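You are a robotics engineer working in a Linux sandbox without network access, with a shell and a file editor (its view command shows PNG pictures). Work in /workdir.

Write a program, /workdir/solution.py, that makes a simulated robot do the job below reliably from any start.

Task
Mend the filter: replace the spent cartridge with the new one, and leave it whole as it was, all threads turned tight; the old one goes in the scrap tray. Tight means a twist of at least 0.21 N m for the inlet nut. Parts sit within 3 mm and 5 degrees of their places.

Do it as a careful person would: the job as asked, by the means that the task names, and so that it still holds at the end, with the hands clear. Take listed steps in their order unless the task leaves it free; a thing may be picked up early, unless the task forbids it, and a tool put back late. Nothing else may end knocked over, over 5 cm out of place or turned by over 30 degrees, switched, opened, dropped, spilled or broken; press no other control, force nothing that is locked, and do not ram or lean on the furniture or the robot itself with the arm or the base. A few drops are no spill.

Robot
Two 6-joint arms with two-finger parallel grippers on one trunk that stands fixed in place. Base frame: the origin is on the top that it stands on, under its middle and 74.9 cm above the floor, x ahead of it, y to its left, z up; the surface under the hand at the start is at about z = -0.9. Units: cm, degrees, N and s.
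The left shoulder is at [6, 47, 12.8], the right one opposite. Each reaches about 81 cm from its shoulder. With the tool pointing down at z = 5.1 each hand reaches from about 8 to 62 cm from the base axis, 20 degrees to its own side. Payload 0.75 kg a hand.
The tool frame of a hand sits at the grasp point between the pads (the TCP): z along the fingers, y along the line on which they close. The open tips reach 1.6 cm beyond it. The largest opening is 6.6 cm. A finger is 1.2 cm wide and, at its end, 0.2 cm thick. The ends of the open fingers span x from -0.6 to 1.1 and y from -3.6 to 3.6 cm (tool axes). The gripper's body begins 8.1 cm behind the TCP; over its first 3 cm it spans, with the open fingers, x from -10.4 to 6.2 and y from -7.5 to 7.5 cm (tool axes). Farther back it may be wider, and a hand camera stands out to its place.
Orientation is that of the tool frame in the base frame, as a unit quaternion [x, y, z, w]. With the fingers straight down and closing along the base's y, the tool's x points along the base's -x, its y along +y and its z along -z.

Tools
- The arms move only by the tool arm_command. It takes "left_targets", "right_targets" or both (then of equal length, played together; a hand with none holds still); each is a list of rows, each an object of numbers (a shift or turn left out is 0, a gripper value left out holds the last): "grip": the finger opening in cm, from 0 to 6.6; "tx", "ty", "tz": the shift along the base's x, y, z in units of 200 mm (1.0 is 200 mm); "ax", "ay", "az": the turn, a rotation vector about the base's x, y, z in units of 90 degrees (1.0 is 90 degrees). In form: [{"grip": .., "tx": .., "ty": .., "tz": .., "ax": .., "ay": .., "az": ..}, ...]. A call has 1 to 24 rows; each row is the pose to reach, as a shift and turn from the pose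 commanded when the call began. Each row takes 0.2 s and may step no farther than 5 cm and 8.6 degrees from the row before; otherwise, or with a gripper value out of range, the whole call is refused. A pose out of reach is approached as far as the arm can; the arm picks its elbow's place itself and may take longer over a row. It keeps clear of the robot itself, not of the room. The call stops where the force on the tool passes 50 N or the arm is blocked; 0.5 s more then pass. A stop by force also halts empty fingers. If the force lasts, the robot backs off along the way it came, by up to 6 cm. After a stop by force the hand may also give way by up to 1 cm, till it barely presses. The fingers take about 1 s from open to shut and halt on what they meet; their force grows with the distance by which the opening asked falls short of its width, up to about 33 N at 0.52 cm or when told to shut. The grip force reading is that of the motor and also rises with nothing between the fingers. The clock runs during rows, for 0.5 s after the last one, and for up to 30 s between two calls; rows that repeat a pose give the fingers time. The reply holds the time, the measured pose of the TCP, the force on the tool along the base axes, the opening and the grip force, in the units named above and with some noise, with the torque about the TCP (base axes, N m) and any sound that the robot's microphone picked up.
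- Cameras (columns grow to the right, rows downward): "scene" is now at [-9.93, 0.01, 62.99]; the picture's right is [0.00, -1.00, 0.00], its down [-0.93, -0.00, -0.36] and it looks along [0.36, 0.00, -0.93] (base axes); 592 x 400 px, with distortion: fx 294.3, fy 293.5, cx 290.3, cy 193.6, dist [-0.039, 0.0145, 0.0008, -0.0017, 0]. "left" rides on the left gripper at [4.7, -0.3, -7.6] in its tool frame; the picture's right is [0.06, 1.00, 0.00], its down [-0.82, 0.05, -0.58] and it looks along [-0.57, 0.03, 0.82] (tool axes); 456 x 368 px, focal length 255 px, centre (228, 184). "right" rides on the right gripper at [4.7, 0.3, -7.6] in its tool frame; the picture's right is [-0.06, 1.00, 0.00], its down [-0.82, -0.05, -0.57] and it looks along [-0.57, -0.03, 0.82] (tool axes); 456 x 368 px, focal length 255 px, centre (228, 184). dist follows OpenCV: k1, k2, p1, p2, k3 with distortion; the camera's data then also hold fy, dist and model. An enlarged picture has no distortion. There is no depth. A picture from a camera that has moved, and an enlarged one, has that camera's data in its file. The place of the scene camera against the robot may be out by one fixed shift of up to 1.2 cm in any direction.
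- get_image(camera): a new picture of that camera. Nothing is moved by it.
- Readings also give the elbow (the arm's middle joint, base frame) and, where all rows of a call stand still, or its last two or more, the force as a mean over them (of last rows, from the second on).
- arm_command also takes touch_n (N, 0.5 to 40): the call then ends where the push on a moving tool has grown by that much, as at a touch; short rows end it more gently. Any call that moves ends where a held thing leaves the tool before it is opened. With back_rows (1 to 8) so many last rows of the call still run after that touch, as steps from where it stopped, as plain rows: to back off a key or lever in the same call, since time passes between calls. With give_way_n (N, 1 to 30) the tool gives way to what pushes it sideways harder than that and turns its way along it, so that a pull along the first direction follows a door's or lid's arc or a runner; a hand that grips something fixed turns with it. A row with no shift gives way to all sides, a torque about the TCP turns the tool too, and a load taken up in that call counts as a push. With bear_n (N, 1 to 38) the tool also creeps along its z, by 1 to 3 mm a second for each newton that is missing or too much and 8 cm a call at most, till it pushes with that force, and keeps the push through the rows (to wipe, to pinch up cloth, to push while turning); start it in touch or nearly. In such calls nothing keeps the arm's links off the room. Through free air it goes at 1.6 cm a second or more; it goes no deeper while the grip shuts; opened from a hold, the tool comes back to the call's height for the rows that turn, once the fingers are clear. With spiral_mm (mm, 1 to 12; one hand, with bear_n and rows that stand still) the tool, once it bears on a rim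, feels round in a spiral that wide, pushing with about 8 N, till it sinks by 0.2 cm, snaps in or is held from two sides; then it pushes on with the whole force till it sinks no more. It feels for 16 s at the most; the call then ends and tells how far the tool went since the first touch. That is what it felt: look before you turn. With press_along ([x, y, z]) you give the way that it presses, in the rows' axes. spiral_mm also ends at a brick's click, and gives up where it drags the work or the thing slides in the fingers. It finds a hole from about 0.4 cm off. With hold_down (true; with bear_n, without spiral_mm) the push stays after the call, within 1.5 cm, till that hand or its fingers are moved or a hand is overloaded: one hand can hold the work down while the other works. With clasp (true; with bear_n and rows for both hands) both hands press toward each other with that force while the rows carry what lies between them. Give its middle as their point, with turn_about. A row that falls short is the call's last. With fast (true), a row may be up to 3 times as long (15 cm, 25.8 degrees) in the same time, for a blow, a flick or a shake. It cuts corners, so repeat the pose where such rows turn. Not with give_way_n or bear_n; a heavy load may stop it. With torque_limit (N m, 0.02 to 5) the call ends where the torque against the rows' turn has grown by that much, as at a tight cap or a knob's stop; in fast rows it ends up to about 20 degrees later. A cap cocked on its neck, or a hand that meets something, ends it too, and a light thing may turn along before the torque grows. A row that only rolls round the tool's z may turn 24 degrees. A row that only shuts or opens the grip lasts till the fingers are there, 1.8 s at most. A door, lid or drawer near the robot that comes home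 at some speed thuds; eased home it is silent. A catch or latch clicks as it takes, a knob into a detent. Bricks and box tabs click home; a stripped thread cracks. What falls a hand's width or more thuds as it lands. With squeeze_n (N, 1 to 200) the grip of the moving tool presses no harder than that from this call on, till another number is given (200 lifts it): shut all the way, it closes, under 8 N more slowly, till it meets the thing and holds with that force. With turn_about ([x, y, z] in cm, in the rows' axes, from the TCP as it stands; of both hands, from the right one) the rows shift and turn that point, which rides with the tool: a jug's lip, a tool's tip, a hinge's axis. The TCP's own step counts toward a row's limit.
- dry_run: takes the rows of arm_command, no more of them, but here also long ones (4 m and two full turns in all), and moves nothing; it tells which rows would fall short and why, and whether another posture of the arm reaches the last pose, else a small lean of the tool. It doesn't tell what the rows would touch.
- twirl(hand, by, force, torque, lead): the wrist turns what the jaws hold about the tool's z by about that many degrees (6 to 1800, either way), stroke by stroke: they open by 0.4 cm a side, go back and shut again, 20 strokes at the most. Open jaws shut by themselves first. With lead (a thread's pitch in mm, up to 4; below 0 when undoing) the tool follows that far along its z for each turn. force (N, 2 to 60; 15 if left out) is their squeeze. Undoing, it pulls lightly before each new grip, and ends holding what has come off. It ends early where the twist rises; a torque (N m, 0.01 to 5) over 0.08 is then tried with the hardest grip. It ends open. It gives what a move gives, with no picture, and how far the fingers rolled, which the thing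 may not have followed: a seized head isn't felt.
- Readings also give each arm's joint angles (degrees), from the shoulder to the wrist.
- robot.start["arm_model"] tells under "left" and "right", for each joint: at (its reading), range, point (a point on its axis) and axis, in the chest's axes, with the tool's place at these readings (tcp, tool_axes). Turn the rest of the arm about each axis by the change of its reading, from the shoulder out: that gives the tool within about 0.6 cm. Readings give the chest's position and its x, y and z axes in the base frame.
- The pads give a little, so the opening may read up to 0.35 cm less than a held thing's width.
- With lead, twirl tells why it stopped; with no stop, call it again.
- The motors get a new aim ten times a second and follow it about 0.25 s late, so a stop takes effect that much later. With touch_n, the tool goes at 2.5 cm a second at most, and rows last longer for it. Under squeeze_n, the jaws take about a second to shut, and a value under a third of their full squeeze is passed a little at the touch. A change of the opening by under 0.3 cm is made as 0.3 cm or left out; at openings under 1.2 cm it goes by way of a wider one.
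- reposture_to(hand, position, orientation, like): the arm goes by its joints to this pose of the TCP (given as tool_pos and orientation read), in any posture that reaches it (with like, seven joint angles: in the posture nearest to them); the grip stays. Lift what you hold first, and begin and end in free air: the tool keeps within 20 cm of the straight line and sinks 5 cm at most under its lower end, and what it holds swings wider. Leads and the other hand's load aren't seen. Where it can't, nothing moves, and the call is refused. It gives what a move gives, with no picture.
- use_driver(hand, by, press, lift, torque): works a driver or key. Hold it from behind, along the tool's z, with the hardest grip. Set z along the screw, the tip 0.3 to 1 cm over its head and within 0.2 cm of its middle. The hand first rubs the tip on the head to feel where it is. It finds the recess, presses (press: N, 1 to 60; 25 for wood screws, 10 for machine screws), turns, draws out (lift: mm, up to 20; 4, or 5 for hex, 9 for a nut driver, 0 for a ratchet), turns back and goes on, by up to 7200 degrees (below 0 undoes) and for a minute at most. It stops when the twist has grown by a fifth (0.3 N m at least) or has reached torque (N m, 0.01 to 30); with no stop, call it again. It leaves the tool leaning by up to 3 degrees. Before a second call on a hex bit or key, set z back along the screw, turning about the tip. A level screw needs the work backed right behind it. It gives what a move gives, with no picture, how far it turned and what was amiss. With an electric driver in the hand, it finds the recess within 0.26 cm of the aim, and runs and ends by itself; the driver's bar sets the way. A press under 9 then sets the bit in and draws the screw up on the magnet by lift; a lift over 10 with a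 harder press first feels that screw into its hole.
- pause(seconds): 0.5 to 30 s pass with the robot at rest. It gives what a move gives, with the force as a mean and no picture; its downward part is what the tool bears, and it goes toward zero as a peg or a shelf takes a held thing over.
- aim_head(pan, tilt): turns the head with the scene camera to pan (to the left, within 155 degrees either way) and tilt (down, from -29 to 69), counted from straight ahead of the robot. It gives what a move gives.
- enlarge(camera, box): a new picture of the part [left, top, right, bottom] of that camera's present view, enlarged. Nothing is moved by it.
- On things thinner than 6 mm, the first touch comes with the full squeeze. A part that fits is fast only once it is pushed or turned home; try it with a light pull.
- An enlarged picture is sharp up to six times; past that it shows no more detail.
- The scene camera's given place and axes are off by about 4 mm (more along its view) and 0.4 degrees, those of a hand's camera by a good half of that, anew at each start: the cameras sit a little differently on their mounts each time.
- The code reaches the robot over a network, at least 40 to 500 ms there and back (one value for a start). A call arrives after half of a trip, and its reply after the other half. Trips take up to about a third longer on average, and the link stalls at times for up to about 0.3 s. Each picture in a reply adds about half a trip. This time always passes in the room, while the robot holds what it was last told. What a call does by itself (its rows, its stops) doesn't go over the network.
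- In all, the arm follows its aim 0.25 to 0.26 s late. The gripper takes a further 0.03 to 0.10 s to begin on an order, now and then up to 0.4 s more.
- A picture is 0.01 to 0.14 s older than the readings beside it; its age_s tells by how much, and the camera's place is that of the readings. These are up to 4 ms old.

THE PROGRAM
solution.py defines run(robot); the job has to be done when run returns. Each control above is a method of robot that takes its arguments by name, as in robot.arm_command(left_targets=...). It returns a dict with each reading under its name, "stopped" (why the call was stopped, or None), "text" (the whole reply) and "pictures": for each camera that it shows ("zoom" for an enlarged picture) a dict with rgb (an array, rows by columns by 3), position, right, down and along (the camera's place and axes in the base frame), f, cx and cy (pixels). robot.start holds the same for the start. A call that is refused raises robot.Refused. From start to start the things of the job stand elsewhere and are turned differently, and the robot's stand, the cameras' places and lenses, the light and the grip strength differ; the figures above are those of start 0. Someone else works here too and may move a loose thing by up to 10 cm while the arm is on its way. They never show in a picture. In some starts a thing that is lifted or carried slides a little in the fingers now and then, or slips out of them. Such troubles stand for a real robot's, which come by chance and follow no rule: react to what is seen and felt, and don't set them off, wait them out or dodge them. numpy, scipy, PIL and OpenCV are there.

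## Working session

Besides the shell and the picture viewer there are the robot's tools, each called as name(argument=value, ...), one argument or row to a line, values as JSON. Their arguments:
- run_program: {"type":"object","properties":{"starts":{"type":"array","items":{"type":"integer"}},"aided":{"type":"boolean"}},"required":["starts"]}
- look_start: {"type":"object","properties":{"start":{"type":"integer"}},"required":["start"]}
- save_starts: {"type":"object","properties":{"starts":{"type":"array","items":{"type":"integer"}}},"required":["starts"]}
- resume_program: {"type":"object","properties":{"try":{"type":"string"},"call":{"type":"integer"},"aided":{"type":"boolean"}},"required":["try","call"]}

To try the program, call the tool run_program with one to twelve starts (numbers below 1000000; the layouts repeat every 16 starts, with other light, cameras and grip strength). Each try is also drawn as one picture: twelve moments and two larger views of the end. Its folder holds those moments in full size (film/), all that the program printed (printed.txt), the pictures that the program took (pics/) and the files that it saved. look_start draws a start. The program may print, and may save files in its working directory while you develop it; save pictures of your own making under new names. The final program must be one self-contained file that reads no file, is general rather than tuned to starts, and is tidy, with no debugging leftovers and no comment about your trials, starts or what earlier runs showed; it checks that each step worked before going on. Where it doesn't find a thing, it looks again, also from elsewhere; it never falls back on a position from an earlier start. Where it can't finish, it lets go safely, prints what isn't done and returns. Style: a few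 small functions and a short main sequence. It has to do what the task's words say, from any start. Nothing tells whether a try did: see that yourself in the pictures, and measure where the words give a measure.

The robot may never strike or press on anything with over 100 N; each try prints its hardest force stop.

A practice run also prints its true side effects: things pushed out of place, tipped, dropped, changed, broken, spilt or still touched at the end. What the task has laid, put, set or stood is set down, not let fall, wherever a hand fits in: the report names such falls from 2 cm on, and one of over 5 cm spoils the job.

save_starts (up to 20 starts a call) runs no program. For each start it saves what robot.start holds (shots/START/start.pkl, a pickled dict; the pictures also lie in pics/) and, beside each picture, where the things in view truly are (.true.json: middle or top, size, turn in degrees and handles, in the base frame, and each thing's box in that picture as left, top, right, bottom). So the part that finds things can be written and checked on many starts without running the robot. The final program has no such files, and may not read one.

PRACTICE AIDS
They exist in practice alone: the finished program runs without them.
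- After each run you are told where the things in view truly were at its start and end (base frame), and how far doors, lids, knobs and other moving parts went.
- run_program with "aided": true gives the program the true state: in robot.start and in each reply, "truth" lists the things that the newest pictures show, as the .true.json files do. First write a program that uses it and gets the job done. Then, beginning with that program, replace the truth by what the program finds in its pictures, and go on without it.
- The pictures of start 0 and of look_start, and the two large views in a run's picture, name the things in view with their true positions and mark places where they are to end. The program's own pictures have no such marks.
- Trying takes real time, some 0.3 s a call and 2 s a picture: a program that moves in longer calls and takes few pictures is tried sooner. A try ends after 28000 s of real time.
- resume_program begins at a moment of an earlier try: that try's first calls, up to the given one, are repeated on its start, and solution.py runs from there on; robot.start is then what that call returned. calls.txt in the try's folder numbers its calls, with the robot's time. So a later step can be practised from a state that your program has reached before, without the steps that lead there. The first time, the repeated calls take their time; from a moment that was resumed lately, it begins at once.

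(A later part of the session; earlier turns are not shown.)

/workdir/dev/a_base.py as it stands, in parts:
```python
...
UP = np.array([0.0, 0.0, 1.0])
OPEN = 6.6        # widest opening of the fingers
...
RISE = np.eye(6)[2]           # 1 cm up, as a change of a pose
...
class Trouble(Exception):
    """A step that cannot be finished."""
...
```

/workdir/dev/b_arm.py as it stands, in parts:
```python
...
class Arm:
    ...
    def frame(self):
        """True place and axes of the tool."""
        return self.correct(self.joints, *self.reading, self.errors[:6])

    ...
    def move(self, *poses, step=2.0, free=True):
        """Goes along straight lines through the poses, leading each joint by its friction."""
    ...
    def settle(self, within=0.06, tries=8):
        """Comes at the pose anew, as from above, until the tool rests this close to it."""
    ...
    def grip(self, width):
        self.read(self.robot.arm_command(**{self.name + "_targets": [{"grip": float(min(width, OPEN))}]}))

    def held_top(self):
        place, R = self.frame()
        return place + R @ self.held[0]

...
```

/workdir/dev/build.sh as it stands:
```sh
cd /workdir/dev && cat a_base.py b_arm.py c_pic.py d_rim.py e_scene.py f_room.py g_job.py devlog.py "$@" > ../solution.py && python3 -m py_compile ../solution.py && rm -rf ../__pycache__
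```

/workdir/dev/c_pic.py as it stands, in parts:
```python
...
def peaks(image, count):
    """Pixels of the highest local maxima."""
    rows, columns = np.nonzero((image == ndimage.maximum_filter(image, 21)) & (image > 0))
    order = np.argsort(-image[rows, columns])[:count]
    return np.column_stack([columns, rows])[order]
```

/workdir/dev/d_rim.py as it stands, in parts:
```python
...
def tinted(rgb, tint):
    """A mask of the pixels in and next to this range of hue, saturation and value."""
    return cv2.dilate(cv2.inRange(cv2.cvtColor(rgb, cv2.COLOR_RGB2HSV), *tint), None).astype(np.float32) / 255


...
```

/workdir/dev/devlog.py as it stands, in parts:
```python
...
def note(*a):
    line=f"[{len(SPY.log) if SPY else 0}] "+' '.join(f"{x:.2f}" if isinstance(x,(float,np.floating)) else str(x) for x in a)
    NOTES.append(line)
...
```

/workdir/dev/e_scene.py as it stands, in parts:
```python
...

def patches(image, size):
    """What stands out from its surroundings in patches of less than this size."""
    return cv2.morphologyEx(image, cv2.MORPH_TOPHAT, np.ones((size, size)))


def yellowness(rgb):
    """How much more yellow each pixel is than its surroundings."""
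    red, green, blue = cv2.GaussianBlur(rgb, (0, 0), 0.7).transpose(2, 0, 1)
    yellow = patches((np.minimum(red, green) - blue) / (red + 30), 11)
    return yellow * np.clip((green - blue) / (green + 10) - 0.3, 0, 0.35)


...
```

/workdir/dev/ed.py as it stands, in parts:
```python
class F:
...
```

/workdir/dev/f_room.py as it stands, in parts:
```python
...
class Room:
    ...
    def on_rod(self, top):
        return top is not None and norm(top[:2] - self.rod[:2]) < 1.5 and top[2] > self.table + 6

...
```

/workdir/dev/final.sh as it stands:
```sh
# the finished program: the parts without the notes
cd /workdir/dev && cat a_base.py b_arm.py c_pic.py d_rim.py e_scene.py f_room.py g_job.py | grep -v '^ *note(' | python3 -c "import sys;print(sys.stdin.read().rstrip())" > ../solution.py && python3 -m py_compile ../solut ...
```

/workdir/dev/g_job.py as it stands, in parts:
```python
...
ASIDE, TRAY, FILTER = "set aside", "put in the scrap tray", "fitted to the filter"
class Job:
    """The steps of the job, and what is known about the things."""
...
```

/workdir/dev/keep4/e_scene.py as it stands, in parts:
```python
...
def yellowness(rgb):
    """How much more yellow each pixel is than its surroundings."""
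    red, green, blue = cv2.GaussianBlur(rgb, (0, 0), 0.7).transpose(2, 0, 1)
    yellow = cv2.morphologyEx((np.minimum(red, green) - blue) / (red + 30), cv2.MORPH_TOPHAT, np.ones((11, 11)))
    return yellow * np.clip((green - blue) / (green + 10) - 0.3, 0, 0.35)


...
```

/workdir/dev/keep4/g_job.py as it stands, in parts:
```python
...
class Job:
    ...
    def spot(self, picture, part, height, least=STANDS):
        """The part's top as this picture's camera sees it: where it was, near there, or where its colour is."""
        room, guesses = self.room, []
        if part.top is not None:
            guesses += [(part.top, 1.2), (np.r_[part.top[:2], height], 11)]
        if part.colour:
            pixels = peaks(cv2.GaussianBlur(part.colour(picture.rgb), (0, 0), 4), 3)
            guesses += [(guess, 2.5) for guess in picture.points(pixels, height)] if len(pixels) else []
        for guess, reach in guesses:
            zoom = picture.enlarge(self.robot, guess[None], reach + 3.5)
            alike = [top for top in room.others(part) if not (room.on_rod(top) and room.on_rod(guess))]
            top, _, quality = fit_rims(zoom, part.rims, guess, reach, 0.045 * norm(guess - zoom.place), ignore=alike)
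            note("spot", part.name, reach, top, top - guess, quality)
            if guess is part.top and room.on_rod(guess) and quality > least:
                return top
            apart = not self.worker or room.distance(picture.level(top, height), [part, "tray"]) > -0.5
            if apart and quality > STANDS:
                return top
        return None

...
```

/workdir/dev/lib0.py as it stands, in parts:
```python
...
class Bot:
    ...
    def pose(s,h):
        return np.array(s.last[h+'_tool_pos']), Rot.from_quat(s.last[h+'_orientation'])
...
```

```bash
cd /workdir && sed -n 1,340p dev/g_job.py
```

```text
# ---------------------------------------------------------------- the job

# The parts' shapes as circles (radius, height); their common scale is measured.
SPIGOT = [(0.99, -0.075), (0.913, 0), (0.67, 0), (0.595, -0.075)]      # the nut from above
BORE = [(1.45, 0), (0.55, 0), (1.46, -1.5)]                            # and from below
DOME = [(0.62, 0), (2.5, -0.53), (2.53, -8.9)]                         # the housing from above
MOUTH = [(2.53, 0), (2.3, 0), (2.5, -8.4)]                             # and from below
DISC = [(2.1, -0.05), (1.85, 0), (0.87, 0), (0.6, 0)]                  # the face of a ring or a cartridge
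PILE, PAD, CUP, DRUM = (DISC + [(2.1, -height)] for height in (3.9, 1.1, 1.9, 3.55))
GREEN, WHITE, ORANGE = [(90, 0.3, 60), (160, 1, 255)], [(0, 0, 155), (360, 0.25, 255)], [(10, 0.45, 140), (55, 1, 255)]
ROD = 13.9       # height of the filter's rod over the table
SEEN = 0.45      # the least score of a part's circles in a picture that shows it
STANDS = 0.78    # the same for a part on the table, which shows whole and may be upside down
CAUGHT = 0.45    # a part that rests this far over its seat has caught on something
LEVEL = 0.985    # the least cosine of the lean of a part that stands
TIGHT = 0.45     # N m of twist for the nut, as read with the wrist's friction
SPREAD = np.array([1.0, 0.4, 0.4, 2.5, 2.5, 2.5, 0.2, 0.2, 0.2, 0.2, 0.2, 0.2])   # of an arm's errors
ASIDE, TRAY, FILTER = "set aside", "put in the scrap tray", "fitted to the filter"


class Job:
    """The steps of the job, and what is known about the things."""

    def __init__(self, robot):
        self.robot, self.random = robot, np.random.default_rng(0)
        self.arms = [Arm(robot, "left"), Arm(robot, "right")]
        self.nut = Part("inlet nut", SPIGOT, BORE, 1.5, 2.42, 15.35, 0.45, 0.35, colour=yellowness)
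        self.housing = Part("housing", DOME, MOUTH, 2.53, 8.9, 12.85, 1.7, 1.2)
        self.pile = Part("pile of rings", PILE, PILE, 2.1, 3.9, 12.2, 1.8, 0.35, tint=GREEN)
        self.rings = [Part("inlet screen", DISC, DISC, 2.1, 0.9, 12.2, -1.0, 0.35, tint=GREEN),
                      Part("sediment pad", PAD, PAD, 2.1, 1.1, 11.3, -0.8, 0.35, tint=WHITE),
                      Part("bead cup", CUP, CUP, 2.1, 1.9, 10.2, -0.1, 0.35, tint=ORANGE)]
        self.spent = Part("spent cartridge", DRUM, DRUM, 2.1, 3.55, 8.3, 0.9, None, (0, 12, 24))
        self.new = Part("new cartridge", DRUM, DRUM, 2.1, 3.55, 8.3, 0.9, 0.8, (0, 12, 24), blueness)
        self.room = Room([self.nut, self.housing, self.pile, self.spent, self.new])
        self.shift = np.zeros(3)      # of the scene camera from its given place
        self.worker = None            # the arm that works on the filter

    # ---- finding things

    def scene(self, pan=0):
        """A picture of the scene camera, with the hands out of its way."""
        self.clear_away()
        self.robot.aim_head(pan=pan, tilt=69)
        return Picture(self.robot.get_image(camera="scene")["pictures"]["scene"], shift=self.shift)

    def sightings(self, near):
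        """Pictures from more and more places: from the head first, then from the hands over this place."""
        for pan in (0, 60, -60):
            yield self.scene(pan)
        for arm in sorted(self.arms, key=lambda arm: not arm.calibrated) if self.worker else []:
            self.clear_away()
            for pose in self.views(arm, np.r_[near[:2], self.room.table + 13], 4):
                self.go(arm, pose)
                yield Picture(self.robot.get_image(camera=arm.name)["pictures"][arm.name], arm)

    def seek(self, name, near, find):
        """Looks from one place after another till a picture shows the thing."""
        if not any(find(picture) for picture in self.sightings(near)):
            raise Trouble(f"the {name} is nowhere to be seen")

    def spot(self, picture, part, height, least=STANDS):
        """The part's top as this picture's camera sees it: where it was, near there, or where its colour is."""
        room, guesses = self.room, []
        last = part.origin if part.top is None else part.top
        if last is not None:
            guesses += [(last, 1.2), (np.r_[last[:2], height], 11)]
        if part.tint:
            guesses += [(part.seat, 4)]
        if part.colour or part.tint:
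            marks = part.colour(picture.rgb) if part.colour else patches(tinted(picture.rgb, part.tint), 25)
            pixels = peaks(cv2.GaussianBlur(marks, (0, 0), 4), 3)
            guesses += [(guess, 2.5) for guess in picture.points(pixels, height)] if len(pixels) else []
        for guess, reach in guesses:
            zoom = picture.enlarge(self.robot, guess[None], reach + 3.5)
            alike = [top for top in room.others(part) if not (room.on_rod(top) and room.on_rod(guess))]
            depth = 0.045 * norm(guess - zoom.place)
            top, _, quality = fit_rims(zoom, part.rims, guess, reach, depth, ignore=alike, tint=part.tint)
            note("spot", part.name, reach, top, top - guess, quality)
            if guess is part.top and room.on_rod(guess) and quality > least:
                return top
            if part.tint and room.on_rod(top) and quality > SEEN:
                return top
            apart = not self.worker or room.distance(picture.level(top, height), [part, "tray"]) > -0.5
            if apart and quality > STANDS:
                return top
        return None

    def locate(self, picture, part, least=STANDS):
        """Updates the part's place if the picture shows it elsewhere; tells whether it shows it at all."""
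        height = self.room.table + part.height
        top = self.spot(picture, part, height, least)
        if top is None:
            return False
        if self.room.on_rod(top):
            part.top = np.r_[self.room.rod[:2], max(top[2], part.seat[2])]
        elif part.top is None or norm(picture.level(top, part.top[2]) - part.top) > 0.9:
            part.top = picture.level(top, height)
            note("LOCATED", part.name, part.top)
        return True

    def locate_tray(self, picture):
        tray = find_tray(picture, self.room.table)
        self.room.tray = tray or self.room.tray
        return tray is not None

    def survey(self):
        """Finds the tray and the loose parts anew; gives the picture."""
        scene = self.scene()
        self.locate_tray(scene)
        for part in self.room.parts:
            if not self.room.on_rod(part.top) and all(arm.load is not part for arm in self.arms):
                self.locate(scene, part)
        return scene

    def chart(self, nut_top, scale):
        """Sets out the room from the place and the size of the nut on the whole filter."""
        room, scene = self.room, self.scene()
        for part in room.parts:
            part.resize(scale)
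        room.table = nut_top[2] - self.nut.level
        room.rod = np.r_[nut_top[:2], room.table + ROD * scale]
        for part in room.parts:
            part.seat = np.r_[nut_top[:2], room.table + part.level]
            part.top = None if part is self.new else part.seat
        room.leaflet, room.bare = find_leaflet(scene, room.table), bare_table(scene, room.table)
        self.locate_tray(scene)
        note("chart", scale, self.shift, room.table, room.tray and room.tray[0])

    def locate_filter(self, scene):
        """Finds the filter by its nut, and calibrates the nearer arm and the scene camera on it."""
        nut, height = self.nut, self.room.table + self.nut.level
        seen = self.spot(scene, nut, height)
        if seen is None:
            return False
        self.chart(scene.level(seen, height), nut.scale)
        arm = min(self.arms, key=lambda arm: norm(arm.shoulder - seen))
        try:
            scale = self.calibrate(arm, nut, 0.8)
        except Missed:
            return False
        self.worker, self.shift = arm, nut.top - scene.place - (seen - scene.place) * scale / nut.scale
        self.chart(nut.top, scale)
        return True

    def views(self, arm, point, count, least_tilt=-18):
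        """Free poses, as unlike as can be and the farthest first, from which the hand camera sees the point."""
        views = self.random.uniform([-3, -1.5, 4, -100, least_tilt, -16], [0, 1.5, 11, 100, 36, 16], (1500, 6))
        poses = np.column_stack([np.tile(point, (len(views), 1)), views[:, 3:]])
        poses[:, :3] -= (arm.axes_at(poses) @ views[:, :3, None])[..., 0]
        gap = self.room.clearance(arm, poses)
        free = gap > np.clip(np.sort(gap)[-100], 1, 3)
        note("views", free.sum(), np.sort(gap)[-100])
        if free.sum() < count:
            return []
        marks, poses = views[free] * [3, 3, 4, 0.3, 1, 1], poses[free]
        chosen = [np.argmin(norm(marks - [0, 0, 44, 0, 0, 0]))]
        while len(chosen) < count:
            chosen.append(norm(marks[:, None] - marks[chosen]).min(1).argmax())
        return poses[chosen[:1] + sorted(chosen[1:], key=lambda index: -marks[index, 2])]

    def calibrate(self, arm, part, doubt):
        """Finds the arm's errors and the part's place from many views of its top; gives the part's scale."""
        guess, values, pictures, seen = part.top, np.r_[arm.errors, part.top, part.scale], [], []

        def measure(picture, reach):
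            top, _, quality = fit_rims(picture, part.model[0] * values[15], values[12:15], reach, reach)
            note("view", top - values[12:15], quality)
            return (top - picture.place) @ picture.axes / values[15], quality

        def misses(values):
            for picture in pictures:
                picture.calibrate(values[:12])
            thought = np.array([(values[12:15] - picture.place) @ picture.axes for picture in pictures])
            scales = norm(thought) / norm(np.array(seen))
            grown = (guess[2] - self.room.table) * (values[15] / part.scale - 1) * UP
            return np.r_[(thought / scales[:, None] - seen).ravel() / 0.015, (scales / values[15] - 1) / 0.005,
                         values[:12] / SPREAD, (values[12:15] - guess - grown) / doubt,
                         (values[15] - part.scale) / 0.04]

        for number, pose in enumerate(self.views(arm, guess, 12)):
            if number > 2 * len(pictures) + 1:
                break
            self.go(arm, pose)
            reach = 3.2 if len(pictures) < 4 else 1.5
            picture = arm.snap(part.ends(values[12:15]), part.rims[:, 0].max() + reach)
            sight, quality = measure(picture, reach)
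            if quality > SEEN:
                pictures.append(picture)
                seen.append(sight)
                values = least_squares(misses, values, loss="soft_l1", f_scale=3).x
                arm.adopt(values[:12])
        if len(pictures) >= 8:
            seen[:] = [measure(picture, 0.4)[0] for picture in pictures]
            values = least_squares(misses, values, loss="cauchy", f_scale=3).x
            note("calibrate", arm.name, values, "\n   ", norm(misses(values)[:3 * len(seen)].reshape(-1, 3)))
            if np.sort(norm(misses(values)[:3 * len(seen)].reshape(-1, 3)))[7] < 4:
                arm.adopt(values[:12])
                part.top, arm.calibrated = values[12:15], True
                return values[15]
        arm.adopt(np.zeros(12))
        raise Missed(f"the views of the {part.name} do not agree")

    def look(self, arm, part, reach=1.2, depth=0.8):
        """Finds the part's top with the hand camera."""
        picture, guesses = arm.snap(part.ends(part.top), part.rims[:, 0].max() + reach + 0.3), [part.top]
        if part.tint and self.room.on_rod(part.top):      # loose rings may be anywhere on the rod, or on its tip
            guesses += [self.room.rod + height * UP for height in (1, -0.4, -1.8, -3.2, -4.6)]
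        fits = [fit_rims(picture, part.rims, guess, reach, depth, tint=part.tint) for guess in guesses]
        top, _, quality = max(fits, key=lambda fit: fit[2])
        note("look", part.name, top, top - part.top, quality)
        if quality < (SEEN if self.room.on_rod(top) else STANDS):
            raise Lost(f"the {part.name} is not where it was")
        height = part.level if self.room.on_rod(top) else part.height
        if part is self.pile and top[2] < self.room.table + height - 0.65:
            raise Lost("the pile lacks a ring")
        part.top = top

    def look_in_hand(self, arm):
        """Finds how the held part sits in the fingers; tells how far it has slid out since the last look."""
        part, (place, R) = arm.load, arm.frame()
        top, axis = arm.held_top(), R @ arm.held[1]
        picture = arm.snap(part.ends(top, axis), part.rims[:, 0].max() + 1.2)
        fits = [fit_rims(picture, part.rims, top - slide * axis, reach, 1.5 * reach, tilt, axis)
                for slide, reach, tilt in ((0, 0.7, 6), (1.4, 1.2, 12))]
        now, axis_now, quality = max(fits, key=lambda fit: fit[2])
        note("in hand", part.name, (now - top) @ R, np.degrees((axis_now - axis) @ R), quality, arm.width)
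        if quality < SEEN:
            return np.inf
        arm.held = (now - place) @ R, axis_now @ R
        return (top - now) @ axis

    # ---- taking and putting

    def go(self, arm, pose, *onward):
        """Takes the hand on a free way to the pose, and straight on through any further poses."""
        arm.move(*self.room.route(arm, pose), *onward, step=2 if arm.load else 3)

    def clear_away(self, but=None):
        for arm in self.arms:
            if arm is not but and norm(arm.pose[:3] - arm.home[:3]) > 5:
                self.go(arm, arm.home)

    def sweep(self, arm, pose, skip):
        """The widest range of rolls that is free at this pose."""
        rolls = np.arange(-150, 151, 10.0)
        poses = np.tile(pose, (len(rolls), 1))
        poses[:, 3] = rolls
        gap = self.room.clearance(arm, poses, skip, 5)
        short, long = (ndimage.minimum_filter1d(gap, count, mode="constant").max() for count in (5, 12))
        labels, _ = ndimage.label(gap >= min(short, np.clip(long, 1.5, 2.7)))
        free = rolls[labels == 1 + np.bincount(labels)[1:].argmax()]
        note("sweep", free[0], free[-1], short, long)
        return free[0], free[-1]

    def close_on(self, arm, part, axis=UP, width=None):
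        """Shuts the fingers and checks by their opening that they hold the part."""
        place, R = arm.frame()
        arm.grip(0)
        note("grasp", part.name, arm.where() - arm.pose, arm.width, 2 * part.radius)
        if abs(arm.width + 0.15 - (width or 2 * part.radius)) > 0.5:
            raise Lost(f"the fingers did not close on the {part.name}")
        arm.held = (part.top - place) @ R, axis @ R

    def take(self, arm, part, pose):
        """Comes down on the part, takes it and lifts it free."""
        room = self.room
        self.clear_away(but=arm)
        if not arm.calibrated:
            self.calibrate(arm, part, 0.4)
        screwed = part is self.nut and room.on_rod(part.top)
        if screwed:
            start, end = self.sweep(arm, pose, room.around(part.top))
            pose[3] = start
        above = part.depth + TIP + 2.5
        self.go(arm, pose + max(above, room.headroom(pose) + TIP - pose[2]) * RISE, pose + above * RISE)
        self.look(arm, part)
        pose = np.r_[part.top - part.depth * UP, pose[3:]]
        if screwed and part.top[2] > part.seat[2] + 0.3:
            pose[3] += 25      # room to turn it in a little, as a nut may jam at the very end of its thread
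        if part is self.pile and 1.3 < part.top[2] - part.seat[2] < part.height:
            pose[2] = part.top[2] + 0.1      # rings on the rod's tip: the fingers must not reach past them
        arm.move(pose + (above - 1) * RISE, pose, step=1.5)
        arm.settle(0.06 if screwed else 0.15)
        self.close_on(arm, part)
        if screwed:
            self.unscrew(arm, start, end)
        self.lift(arm, part)

    def lift(self, arm, part):
        """Lifts the part a little and then free; puts it down again if it has slid in the fingers."""
        pose, part.origin = arm.pose, part.top
        arm.load, part.top = part, None
        arm.move(pose + 3 * RISE, step=0.6)
        if not part.slack or self.look_in_hand(arm) < part.slack:
            return arm.move(pose + self.room.rise(part, part.origin) * RISE, step=1)
        if part is self.pile and not self.room.on_rod(part.origin):
            arm.move(pose + 5 * RISE, step=1)
            self.empty_hands()
        else:
            arm.move(pose + 2.6 * RISE, free=False)
            arm.lower(pose[2])
            arm.grip(2 * part.radius + 1.4)
            arm.load, part.top = None, part.origin
        raise Missed(f"the {part.name} slid in the fingers")

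    def release(self, arm, part):
        """Lets go, draws back and checks that the part stands there."""
        part.top, arm.load = arm.held_top(), None
        arm.grip(2 * part.radius + 1.4)
        arm.draw_up(part.top[2] + 2.5)
        arm.grip(OPEN)
        self.look(arm, part)
        arm.draw_up(self.room.headroom(arm.pose))

    def set_down(self, arm, put):
        """Stands the held part on the table or in the tray."""
        part = arm.load
        top = put[:3] + part.depth * UP
        self.go(arm, arm.pose_for(top + 5 * UP, put[3]))
        unsure = self.look_in_hand(arm) == np.inf
        pose = arm.pose_for(top, put[3])
        above = pose + (4.2 if unsure or self.room.in_tray(top) else 1) * RISE
        arm.move(above + 0.6 * RISE, above, step=1.5)
        highest = pose[2] + (3 if unsure else 1.5)
        if not any(arm.lower(pose[2] - 4) and arm.height() < highest for _ in range(2)):      # a joint may stick once
            raise Missed(f"the {part.name} did not come to stand where it should")
        note("down", part.name, arm.where() - pose)
        self.release(arm, part)

    def thread(self, arm, roll, deep):
        """Lowers the held part over the rod till its top rests this deep, feeling round where it catches."""
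        part, rod = arm.load, self.room.rod
        back = (arm.shoulder - rod) * [1, 1, 0]
        self.go(arm, arm.pose_for(rod + 4 * back / norm(back) + (part.height + 2.5) * UP, roll))
        if self.look_in_hand(arm) > (part.slack if part is self.pile else part.height):
            self.empty_hands()
            raise Missed(f"the {part.name} does not sit right in the fingers")
        meets = self.pile.seat[2] if part is self.housing else rod[2]
        pose = arm.pose_for(np.r_[rod[:2], meets + part.height + 1.4], roll)
```

```bash
cd /workdir && sed -n 340,670p dev/g_job.py; cat dev/x_split.py; cat dev/devlog.py
```

```text
        pose = arm.pose_for(np.r_[rod[:2], meets + part.height + 1.4], roll)
        arm.move(arm.pose_for(rod + (part.height + 2) * UP, roll), pose, step=1)
        arm.settle()
        for _ in range(3):      # steps in free air, from which the arm learns how it lags on the way down
            arm.move(arm.pose - 0.25 * RISE)
            note("low", arm.push, arm.height() - arm.pose[2], norm((arm.where() - arm.pose)[:2]))
        tries = 0
        while tries < 20 and arm.lower(arm.pose_for(part.seat, roll)[2] - 1):
            note("thread", part.name, arm.where() - pose, arm.held_top()[2] - deep)
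            if tries % 4 == 1 and arm.held_top()[2] > deep:
                self.look_in_hand(arm)
                pose = arm.pose_for(np.r_[rod[:2], arm.held_top()[2] + 0.6], roll)
            if arm.held_top()[2] < deep:
                return
            if not tries or arm.height() < pose[2] - 1.1:
                pose, tries = np.r_[pose[:2], arm.height() + 0.6, pose[3:]], 0
            tries += 1
            lag = np.clip((arm.pose - arm.where())[:3], -0.3, 0.3) * [0.8, 0.8, 0]
            beside = pose + np.r_[spiral(tries) + lag, 0, 0, 0]
            arm.move(arm.pose + 0.5 * RISE, free=False)
            arm.move(beside + 0.2 * RISE, beside - 0.1 * RISE, free=False)
        raise Lost(f"the {part.name} does not go down to its place")

    def fit(self, arm, roll):
        """Puts the held part in its place in the filter."""
        part, room = arm.load, self.room
        if part is self.nut:
            end, roll = self.sweep(arm, arm.pose_for(part.seat, 0), room.around(part.seat))
            self.thread(arm, roll, room.rod[2] + part.height + 0.8)
            self.engage(arm, roll)
            self.screw(arm, roll, end)
        else:
            self.thread(arm, roll, part.seat[2] + (CAUGHT if part is self.housing else 1.2))
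        self.release(arm, part)
        note("seated", part.name, part.top - part.seat)
        if part.top[2] > part.seat[2] + CAUGHT:
            raise Lost(f"the {part.name} stands too high in the filter")

    # ---- a part that has fallen

    def inspect(self, part, place):
        """Top and axis of the part, standing or lying, if two like looks or one clear one show it near here."""
        room, fits = self.room, []
        arm = min(self.arms, key=lambda arm: (not arm.calibrated, norm(arm.shoulder - place)))
        foot, step = np.r_[place[:2], room.table], 3 if part.tint else BLOCK * (norm((place - room.rod)[:2]) < 8)
        guess, part.top = part.top, foot + (step + part.height) * UP
        for pose in self.views(arm, place, 12, 12):
            self.go(arm, pose)
            picture = arm.snap(place[None], part.height / 2 + 4)
            top, axis, quality = fit_fallen(picture, part, foot, step, room.others(part))
            note("fallen", part.name, place, top, axis, quality)
            if quality > 1.35 * SEEN:
                if any(norm(top - fit[1]) < 0.5 and axis @ fit[2] > 0.97 for fit in fits):
                    return top, axis
                fits.append((quality, top, axis))
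        quality, *best = max(fits, key=lambda fit: fit[0], default=[0])
        if quality > 2 * SEEN:
            return best
        part.top = guess
        return None

    def find_fallen(self, part):
        """Inspects whatever unknown has come onto the table since the part was first moved."""
        places = newcomers(part.before, self.scene(), self.room.table + part.radius, self.room.rod)
        places = [place for place in places if self.room.distance(place, [part, "tray"]) > -1]
        return next(filter(None, (self.inspect(part, place) for place in places[:5])), None)

    def turns(self, arm, part, top, axis):
        """Ways to give a fallen part a quarter turn, or to move a part to where there is room, with their costs."""
        room, lies, upright, depth = self.room, abs(axis[2]) < 0.7, axis[2] > 0.7, max(part.depth + 0.9, 0.3)
        middle, yaw = top - depth * axis, np.degrees(np.arctan2(axis[1], axis[0]))
        spots, crowding = room.spots(part)
        nexts, later = room.holds(self.worker if upright else arm, part, spots, [0 if upright else 50])
        next_roll = nexts[0, (later[0] + crowding).argmin(), 3]
        ways = [(side, tilt, tilt) for side in range(0, 360, 90 if part.height < OPEN - 2 else 180)
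                for tilt in (-25, 0, 25, 45) if lies or not side % 180]
        for side, first, last in ways if upright else ways + [(180, 50, -40), (0, -40, 50)]:
            rolls = [(yaw + side - arm.heading(middle) + 180) % 360 - 180] if abs(axis[2]) < LEVEL else None
            picks, cost = room.holds(arm, part, [middle + (part.depth + 0.8) * UP], [first], rolls)
            rolls = [(next_roll + side) % 360 - 180] if lies and first == last else None
            puts, costs = room.holds(arm, part, spots, [last], rolls)
            costs = cost[0] + costs[0] + crowding + (20 + np.minimum(later[0], 60)) * (first == last)
            pick, put = picks[0, 0], puts[0, costs.argmin()]
            pick[:3] = middle - 1.2 * arm.axes_at(pick)[:, 2]
            rest = part.height - depth if upright or lies and first != last else part.radius
            put[2] = room.table + rest + 1.2 * np.cos(np.radians(last))
            cost = costs.min() + 40 * arm.caution * self.random.random()      # after a stop, other ways get a chance
            yield cost, arm, pick, put, top, axis, part.height if side % 180 else 2 * part.radius

    def rescue(self, part, top, axis):
        """Takes a fallen or hemmed-in part with a slanted hand, and sets it down, if need be at another slant."""
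        ends = [(top, axis)]
        if part in (self.new, self.spent, *self.rings) and axis[2] < 0.7:      # these are alike at both ends
            ends.append((top - part.height * axis, -axis))
        options = [way for arm in self.arms if arm.calibrated for end in ends for way in self.turns(arm, part, *end)]
        cost, arm, pick, put, top, axis, width = min(options, key=lambda option: option[0])
        note("plan turn", part.name, cost, np.isfinite([option[0] for option in options]).sum(), arm.name, pick, put, width)
        if cost == np.inf:
            raise Trouble(f"no hand can get at the {part.name}")
        above = (part.height / 2 + 4) * RISE
        self.clear_away(but=arm)
        self.go(arm, pick + above)
        arm.move(pick, step=1.5)
        arm.settle(0.15)
        part.top = top
        self.close_on(arm, part, axis, width)
        arm.load, part.top = part, None
        arm.move(pick + above, step=1)
        self.go(arm, put + above)
        arm.move(put + 1.5 * RISE, step=1.5)
        arm.lower(put[2] - 1)
        note("stood", arm.where() - put)
        self.release(arm, part)

    # ---- the nut

    def regrip(self, arm, roll):
        """Lets go of the nut, rolls back and takes it anew at the height where it now is."""
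        nut = self.nut
        nut.top, arm.load = arm.held_top(), None
        arm.ease()
        arm.grip(2 * nut.radius + 2)
        arm.roll(roll, 22)
        self.look(arm, nut, 0.5, 0.6)
        arm.move(np.r_[self.room.rod[:2], nut.top[2] - nut.depth, roll, 0, 0])
        arm.settle()
        self.close_on(arm, nut)

    def unscrew(self, arm, start, end):
        """Undoes the nut stroke by stroke, till it follows a light pull."""
        arm.roll(start)
        for _ in range(int(4000 / (end - start))):
            arm.roll(end)
            if arm.pull():
                return
            self.regrip(arm, start)
        raise Missed("the nut does not come off")

    def engage(self, arm, roll):
        """Turns the nut a little on the rod's tip, here and there, till the thread holds it against a light pull."""
        top = middle = np.r_[self.room.rod[:2], arm.held_top()[2]]
        for tries in range(16):
            self.nut.top, arm.load = top, None
            arm.move(arm.pose_for(top - 0.25 * UP, roll), arm.pose_for(top - 0.25 * UP, roll - 35), free=False)
            if not arm.pull():
                return
            note("NOT ENGAGED", tries)
            self.nut.top, arm.load, top = None, self.nut, middle + spiral(tries)
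            self.look_in_hand(arm)
            arm.move(arm.pose_for(top + 0.8 * UP, roll))
            arm.settle()
            arm.lower(arm.pose[2] - 1.5)
            top[2] = arm.held_top()[2]
        raise Missed("the nut does not take the thread")

    def screw(self, arm, start, end):
        """Turns the nut down stroke by stroke, and then tight in small steps."""
        self.regrip(arm, start)
        for _ in range(int(4500 / (start - end))):
            arm.move(arm.pose - 0.25 * RISE, free=False)
            free = True
            while free and arm.pose[3] > end:
                free = arm.roll(max(end, arm.pose[3] - 115), 5, torque_limit=0.22) and arm.twist < 0.25
                note("wind", arm.pose[3], arm.push, arm.twist)
            self.regrip(arm, start)
            twists = []
            while not free and len(twists) < 16 and max(twists, default=0) < TIGHT:
                arm.roll(arm.pose[3] - 2.5)
                twists.append(arm.twist)
            if twists and twists[-1] > 0.75 * TIGHT:
                note("tight", np.array(twists))
                return
        raise Missed("the nut does not get tight")

    # ---- planning

    def plan(self, part, goal):
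        """The arm and its poses to take and to put the part, and whether that is the goal or a stop on the way."""
        room, options = self.room, []
        arms = self.arms if len(part.tilts) > 1 else [self.worker]
        spots, crowding = room.spots(part)
        stops = {arm: room.holds(arm, part, spots) for arm in arms}
        ends, onward = {}, np.maximum(norm(spots - self.worker.shoulder) - norm(room.rod - self.worker.shoulder), 0) / 4
        if goal != ASIDE:
            top = part.seat if goal == FILTER else room.tray[0] + part.height * UP
            ends = {arm: room.holds(arm, part, [top]) for arm in (arms if goal == TRAY else [self.worker])}
            onward = 5 + np.min([(stops[arm][1] + cost).min(0) for arm, (_, cost) in ends.items()], 0)
        for arm in arms:
            picks, first = room.holds(arm, part, [part.top])
            choices = [(stops[arm][0], stops[arm][1] + crowding + onward, goal == ASIDE)]
            for puts, cost, final in choices + ([(*ends[arm], True)] if arm in ends else []):
                tilt, index = np.unravel_index((first + cost).argmin(), cost.shape)
                options.append(((first + cost).min(), arm, picks[tilt, 0], puts[tilt, index], final))
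        best = min(options, key=lambda option: option[0])
        note("plan", part.name, np.array([option[0] for option in options]), best[1].name, *best[2:])
        if best[0] < np.inf:
            return best[1:]
        if room.on_rod(part.top):
            raise Trouble(f"no hand can get at the {part.name}")
        self.rescue(part, *self.inspect(part, part.top - part.height / 2 * UP) or (part.top, UP))
        raise Missed(f"the {part.name} was hemmed in")

    def back_off(self):
        """Raises the hands from where a step went amiss, and sees whether a part has left the fingers."""
        for arm in self.arms:
            part = arm.load
            if part and arm.width < 2 * part.radius - 1:
                top, arm.load = arm.held_top(), None
                part.top = part.seat if self.room.on_rod(top) else np.r_[top[:2], self.room.table + part.height]
            if arm.load:
                arm.move(arm.pose + max(self.room.rise(part, arm.held_top()), 0) * RISE, step=1)
            elif norm(arm.pose[:3] - arm.home[:3]) > 5:
                arm.grip(OPEN)
                with suppress(Missed):      # as far as it goes
                    arm.draw_up(np.clip(arm.pose[2] + 4.5, self.room.headroom(arm.pose), self.nut.seat[2] + 3.5))

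    def empty_hands(self):
        """Sets aside what the hands hold; the pile away from where it may have left a ring."""
        for arm in self.arms:
            if arm.load:
                spots, crowding = self.room.spots(arm.load, self.pile.origin if arm.load is self.pile else None)
                puts, cost = self.room.holds(arm, arm.load, spots, [arm.pose_for(spots[0], 0)[4]])
                self.set_down(arm, puts[0, (cost[0] + crowding).argmin()])

    def find(self, part):
        """Finds the part anew, and stands it up if it has fallen; a ring may lie on others, and gets a close look."""
        seen = self.locate(self.scene(), part)
        if seen and (self.room.on_rod(part.top) or part not in self.rings):
            return
        fallen = seen and self.inspect(part, part.top) or self.find_fallen(part)
        if fallen and (fallen[1][2] > LEVEL or part is self.spent and self.room.in_tray(fallen[0])):
            part.top = fallen[0]
        elif fallen:
            self.rescue(part, *fallen)
        else:
            near = next(top for top in (part.top, part.origin, self.room.rod) if top is not None)
            self.seek(part.name, near, lambda picture: self.locate(picture, part, SEEN))

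    def split(self, pile):
        """Gives up the pile as a whole: its rings become parts of their own, which have yet to be found."""
        for ring in self.rings:
            ring.resize(pile.scale)
            ring.seat, ring.origin = (top + (ring.level - pile.level) * UP for top in (pile.seat, pile.top))
            ring.before = pile.before
        self.room.parts = [part for part in self.room.parts if part is not pile] + self.rings
        self.room.bare = bare_table(self.scene(), self.room.table)

    def arrived(self, part, goal):
        """Whether the part is at its goal without being carried there."""
        if goal == ASIDE:
            return abs(part.top[2] - part.height - self.room.table) < 0.55
        return goal == TRAY and self.room.in_tray(part.top)

    def carry(self, part, goal):
        """Carries the part to its goal, and begins anew where that goes amiss."""
        miss, losses = None, 0
        for arm in self.arms:
            arm.caution /= 2
        for _ in range(14):
            try:
                if miss:
                    self.back_off()
                scene = self.survey()
                part.before = part.before or scene
                self.empty_hands()
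                if part is self.pile:
                    if losses > (1 if self.room.on_rod(part.top) else 0):      # the rod keeps the rings together
                        return self.split(part)
                elif miss or part.top is None or part in self.rings:
                    self.find(part)
                if goal == TRAY and self.room.tray is None:
                    self.seek("scrap tray", -self.room.rod, self.locate_tray)
                if self.arrived(part, goal):
                    return
                miss = None
                arm, pick, put, final = self.plan(part, goal)
                self.take(arm, part, pick)
                if final and goal == FILTER:
                    return self.fit(arm, put[3])
                self.set_down(arm, put)
                if final:
                    return
            except Missed as error:
                miss, losses = error, losses + isinstance(error, Lost)
                note("MISSED", miss)
        raise Trouble(miss or f"the {part.name} is out of reach")

    def bring(self, part, goal):
        """Gets the part to its goal; a pile that has come apart is laid out from the top, and goes ring by ring."""
        if part in self.room.parts:
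            self.carry(part, goal)
        if part not in self.room.parts:
            for ring in self.rings[:-1]:
                self.carry(ring, ASIDE)
            for ring in self.rings[::-1]:
                self.carry(ring, goal)

    def give_up(self):
        """Sets down what the hands hold and takes them out of the way."""
        for step in (self.back_off, self.empty_hands, self.clear_away):
            try:
                step()
            except (Trouble, self.robot.Refused) as trouble:
                print(f"While letting go, {trouble}.")


def run(robot):
    """Takes the filter apart, swaps the cartridge and builds it up again; the last step checks the tray."""
    job = Job(robot)
    steps = [(job.nut, ASIDE), (job.housing, ASIDE), (job.pile, ASIDE), (job.spent, TRAY), (job.new, FILTER),
             (job.pile, FILTER), (job.housing, FILTER), (job.nut, FILTER), (job.spent, TRAY)]
    try:
        for arm in job.arms:
            arm.start_out()
        job.seek("filter", None, job.locate_filter)
        while steps:
            job.bring(*steps[0])
            steps.pop(0)
        print("The filter is mended.")
    except (Trouble, robot.Refused) as trouble:
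        left = "; ".join(f"{part.name} {goal}" for part, goal in steps[:-1] or steps)
        print(f"Stopped, as {trouble}. Not done: {left}.")
        job.give_up()



# experiment: the pile comes apart. The fingers open for a moment at a random point of its way.
_ga=Spy.__getattr__
def _ga2(s,name):
    g=_ga(s,name)
    if name!='arm_command': return g
    def h(**kw):
        job=JOB[0]
        if not hasattr(job,'chaos'):
            job.chaos=np.random.default_rng(int(s.start['pictures']['scene']['rgb'].sum())); job.count=int(job.chaos.integers(0,LIMIT))
        key=[k for k in kw if 'targets' in k][0]; rows=kw[key]
        arm=[a for a in job.arms if key.startswith(a.name)][0]
        if arm.load is job.pile and len(rows)>5 and job.count>=0:
            k=job.count; job.count-=len(rows)
            if job.count<0:
                k=min(k,len(rows)-2)
                rows=[dict(r) for r in rows[:k+3]]; rows[k]['grip']=min(6.6,arm.width+0.7)
                r=g(**{key:rows}); r=g(**{key:[{'grip':0.0}]})
                note('DROP',arm.load.name,r[arm.name+'_tool_pos'],r[arm.name+'_grip_width']); print('drop',arm.load.name,end='; ')
                return dict(r,stopped='the held thing left')
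        return g(**kw)
    return h
LIMIT=90
Spy.__getattr__=_ga2
_bring=Job.bring
def bring(self,part,goal):
    if part is self.housing and goal==FILTER: raise Trouble('RINGS DONE')
    return _bring(self,part,goal)
Job.bring=bring


import pickle, time, traceback
np.set_printoptions(precision=2, suppress=True, linewidth=200)
NOTES=[]; SPY=None
def note(*a):
    line=f"[{len(SPY.log) if SPY else 0}] "+' '.join(f"{x:.2f}" if isinstance(x,(float,np.floating)) else str(x) for x in a)
    NOTES.append(line)
class Spy:
    def __init__(s,robot):
        s._r=robot; s.start=robot.start; s.Refused=robot.Refused; s.log=[]; s.truth={}
        for t in robot.start.get('truth',[]): s.truth[t['name']]=t
    def __getattr__(s,name):
        f=getattr(s._r,name)
        def g(**kw):
            r=f(**kw)
            for t in r.get('truth',[]): s.truth[t['name']]=t
            s.log.append((name,kw,{k:(v if k!='pictures' else {c:{a:b for a,b in p.items() if a!='rgb'} for c,p in v.items()}) for k,v in r.items()}))
            if r.get('stopped'): note('STOPPED',r['stopped'])
            if 'heard' in r.get('text',''): note('SOUND',[l for l in r['text'].split('\n') if 'heard' in l])
            return r
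        return g
FITS=[]
_fit=fit_rims
def fit_rims(picture,rims,top,reach,depth,tilt=0,axis=UP,ignore=(),tint=None):
    out=_fit(picture,rims,top,reach,depth,tilt,axis,ignore,tint)
    FITS.append(dict(call=getattr(picture,'call',None),place=picture.place,axes=picture.axes,rims=rims,top=top,axis=axis,args=(reach,depth,tilt),tint=tint,out=out,given=picture.given[0]-picture.shift,f=picture.focal[0],c=picture.centre))
    return out
_pinit=Picture.__init__
def _init(self,data,arm=None,shift=0):
    _pinit(self,data,arm,shift); self.call=len(SPY.log) if SPY else 0
Picture.__init__=_init
JOB=[]
_jinit=Job.__init__
def _ji(self,robot):
    _jinit(self,robot); JOB.append(self)
Job.__init__=_ji
_run=run
def run(robot):
    global SPY
    NOTES.clear(); FITS.clear(); JOB.clear()
    SPY=Spy(robot); t=time.process_time()
    try: _run(SPY)
    except Exception:
        note(traceback.format_exc()); print(traceback.format_exc().strip().split('\n')[-1][-200:])
    finally:
        note('cpu',time.process_time()-t)
        open('notes.txt','w').write('\n'.join(NOTES)+'\n')
        pickle.dump(({k:v for k,v in SPY.start.items() if k!='pictures'},SPY.log),open('log.pkl','wb'))
        pickle.dump(FITS,open('fits.pkl','wb'))
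```

```bash
cd /workdir/dev && cat ed.py && python3 - <<'E'
from ed import F
with F('g_job.py') as r:
    r('''        if part.colour or part.tint:
            marks = part.colour(picture.rgb) if part.colour else patches(tinted(picture.rgb, part.tint), 25)
            pixels = peaks(cv2.GaussianBlur(marks, (0, 0), 4), 3)
''','''        if part.colour:
            pixels = peaks(cv2.GaussianBlur(part.colour(picture.rgb), (0, 0), 4), 3)
''')
with F('e_scene.py') as r:
    r('''def patches(image, size):
    """What stands out from its surroundings in patches of less than this size."""
    return cv2.morphologyEx(image, cv2.MORPH_TOPHAT, np.ones((size, size)))


''','')
    r('''patches((np.minimum(red, green) - blue) / (red + 30), 11)''','''cv2.morphologyEx((np.minimum(red, green) - blue) / (red + 30), cv2.MORPH_TOPHAT, np.ones((11, 11)))''')
E
for f in a_base b_arm c_pic d_rim e_scene f_room g_job; do diff keep4/$f.py $f.py | wc -l; done; diff keep4/e_scene.py e_scene.py; ls ../runs | tail -12; cat rg.sh sum.sh nq.sh; cat x_drop.py
```

```text
class F:
    def __init__(s,n): s.n='/workdir/dev/'+n; s.s=open(s.n).read()
    def __enter__(s): return s
    def __call__(s,a,b):
        assert s.s.count(a)==1,(a,s.s.count(a)); s.s=s.s.replace(a,b)
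    def __exit__(s,t,*a):
        if t is None: open(s.n,'w').write(s.s)
5
6
0
38
0
8
205
082_start408
082_start409
082_start410
082_start411
083_start400
083_start401
083_start402
083_start403
083_start404
083_start405
083_start406
083_start407
sh /workdir/dev/nq.sh $1 150 | awk '/DROP/{p=1} p' | grep -v -e "spot inlet nut" -e "spot housing" -e "spot new" -e "spot spent" -e " views " -e " down " -e " thread " -e " plan [a-su-z]" | sed 's/inlet screen/screen/; s/sediment pad/pad/; s/bead cup/cup/; s/pile of rings/pile/' | sed -E 's/(spot [a-z]+ [0-9.]+ \[[^]]*\]) \[[^]]*\]/\1/'
for d in /workdir/runs/$1_start*; do r=$(basename $d); echo "$r: $(sh /workdir/dev/nq.sh $r | grep -e MISSED -e STOPPED -e SOUND -e Traceback -e 'plan turn' -e ENGAGED | grep -v -e 'torque grew' -e 'MISSED.*held thing' | sed 's/; the commanded.*//; s/stopped in row//; s/MISSED the//' | cut -c1-100 | head -${2:-6} | tr '\n' ' ') | catches $(grep -c 'thread housing' $d/notes.txt) tight $(grep tight $d/notes.txt | tr -d '[]' | awk '{print $NF}' | tr '\n' ' ')"; done
# notes without the step lists
grep -v -e ' low ' -e ' route ' -e ' wind ' /workdir/runs/$1/notes.txt | cut -c1-${2:-170} | sed 's/  */ /g; s/\[ /[/g; s/ \]/]/g'

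# experiment: carried parts leave the fingers at random
_ga=Spy.__getattr__
def _ga2(s,name):
    g=_ga(s,name)
    if name!='arm_command': return g
    def h(**kw):
        job=JOB[0]
        if not hasattr(job,'chaos'):
            job.chaos=np.random.default_rng(int(s.start['pictures']['scene']['rgb'].sum())); job.drops=0
        key=[k for k in kw if 'targets' in k][0]; rows=kw[key]
        arm=[a for a in job.arms if key.startswith(a.name)][0]
        if arm.load and arm.load is not job.pile and len(rows)>5 and job.drops<3 and job.chaos.random()<0.009*len(rows):
            k=int(job.chaos.integers(1,len(rows)-1)); job.drops+=1
            rows=[dict(r) for r in rows[:k+3]]; rows[k]['grip']=min(6.6,arm.width+0.7)
            r=g(**{key:rows}); r=g(**{key:[{'grip':0.0}]})
            note('DROP',arm.load.name,r[arm.name+'_tool_pos']); print('drop',arm.load.name,end='; ')
            return dict(r,stopped='the held thing left')
        return g(**kw)
    return h
Spy.__getattr__=_ga2
```

```bash
cd /workdir/dev && cat > x_offset.py <<'E'

# experiment: the pile is taken too high, so that its cup stays behind; the upper rings get shifted on the table
_take=Job.take
def take(self,arm,part,pose):
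    if not hasattr(self,'chaos'):
        self.chaos=np.random.default_rng(int(self.robot.start['pictures']['scene']['rgb'].sum())); self.once=True; self.high=self.chaos.random()<0.6
    return _take(self,arm,part,pose)
Job.take=take
_close=Job.close_on
def close_on(self,arm,part,*a):
    if part is self.pile and self.high:
        self.high=False; self.was_high=True
        arm.move(arm.pose+1.85*RISE); note('DROP high grip'); print('high',end='; ')
    return _close(self,arm,part,*a)
Job.close_on=close_on
_release=Job.release
def release(self,arm,part):
    if part is self.pile and self.once and not self.room.on_rod(arm.held_top()):
        self.once=False
        top=arm.held_top(); high=getattr(self,'was_high',False)
        n=1 if high else int(self.chaos.integers(1,3))
        d=self.chaos.uniform(0.5,3); a=self.chaos.uniform(0,6.28)
        arm.grip(2*part.radius+1.4)
        arm.move(np.r_[arm.pose[:2],top[2]+(1.0 if n==1 else -0.1),arm.pose[3:]]); arm.settle(0.1)
        arm.grip(0)
        arm.move(arm.pose+0.4*RISE,arm.pose+0.4*RISE+np.r_[d*np.cos(a),d*np.sin(a),0,0,0,0],step=0.5)
        note('DROP shift',n,d,a); print(f'shift {n} by {d:.1f}',end='; ')
        arm.grip(OPEN)
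        arm.move(arm.pose+2.5*RISE); arm.move(arm.pose-np.r_[d*np.cos(a),d*np.sin(a),0,0,0,0])
        place,R=arm.frame(); arm.held=(top-place)@R,UP@R
    return _release(self,arm,part)
Job.release=release
_bring=Job.bring
def bring(self,part,goal):
    if part is self.nut and goal==FILTER: raise Trouble('HOUSING DONE')
    return _bring(self,part,goal)
Job.bring=bring
E
sh build.sh x_offset.py
```

```text
(no output)
```

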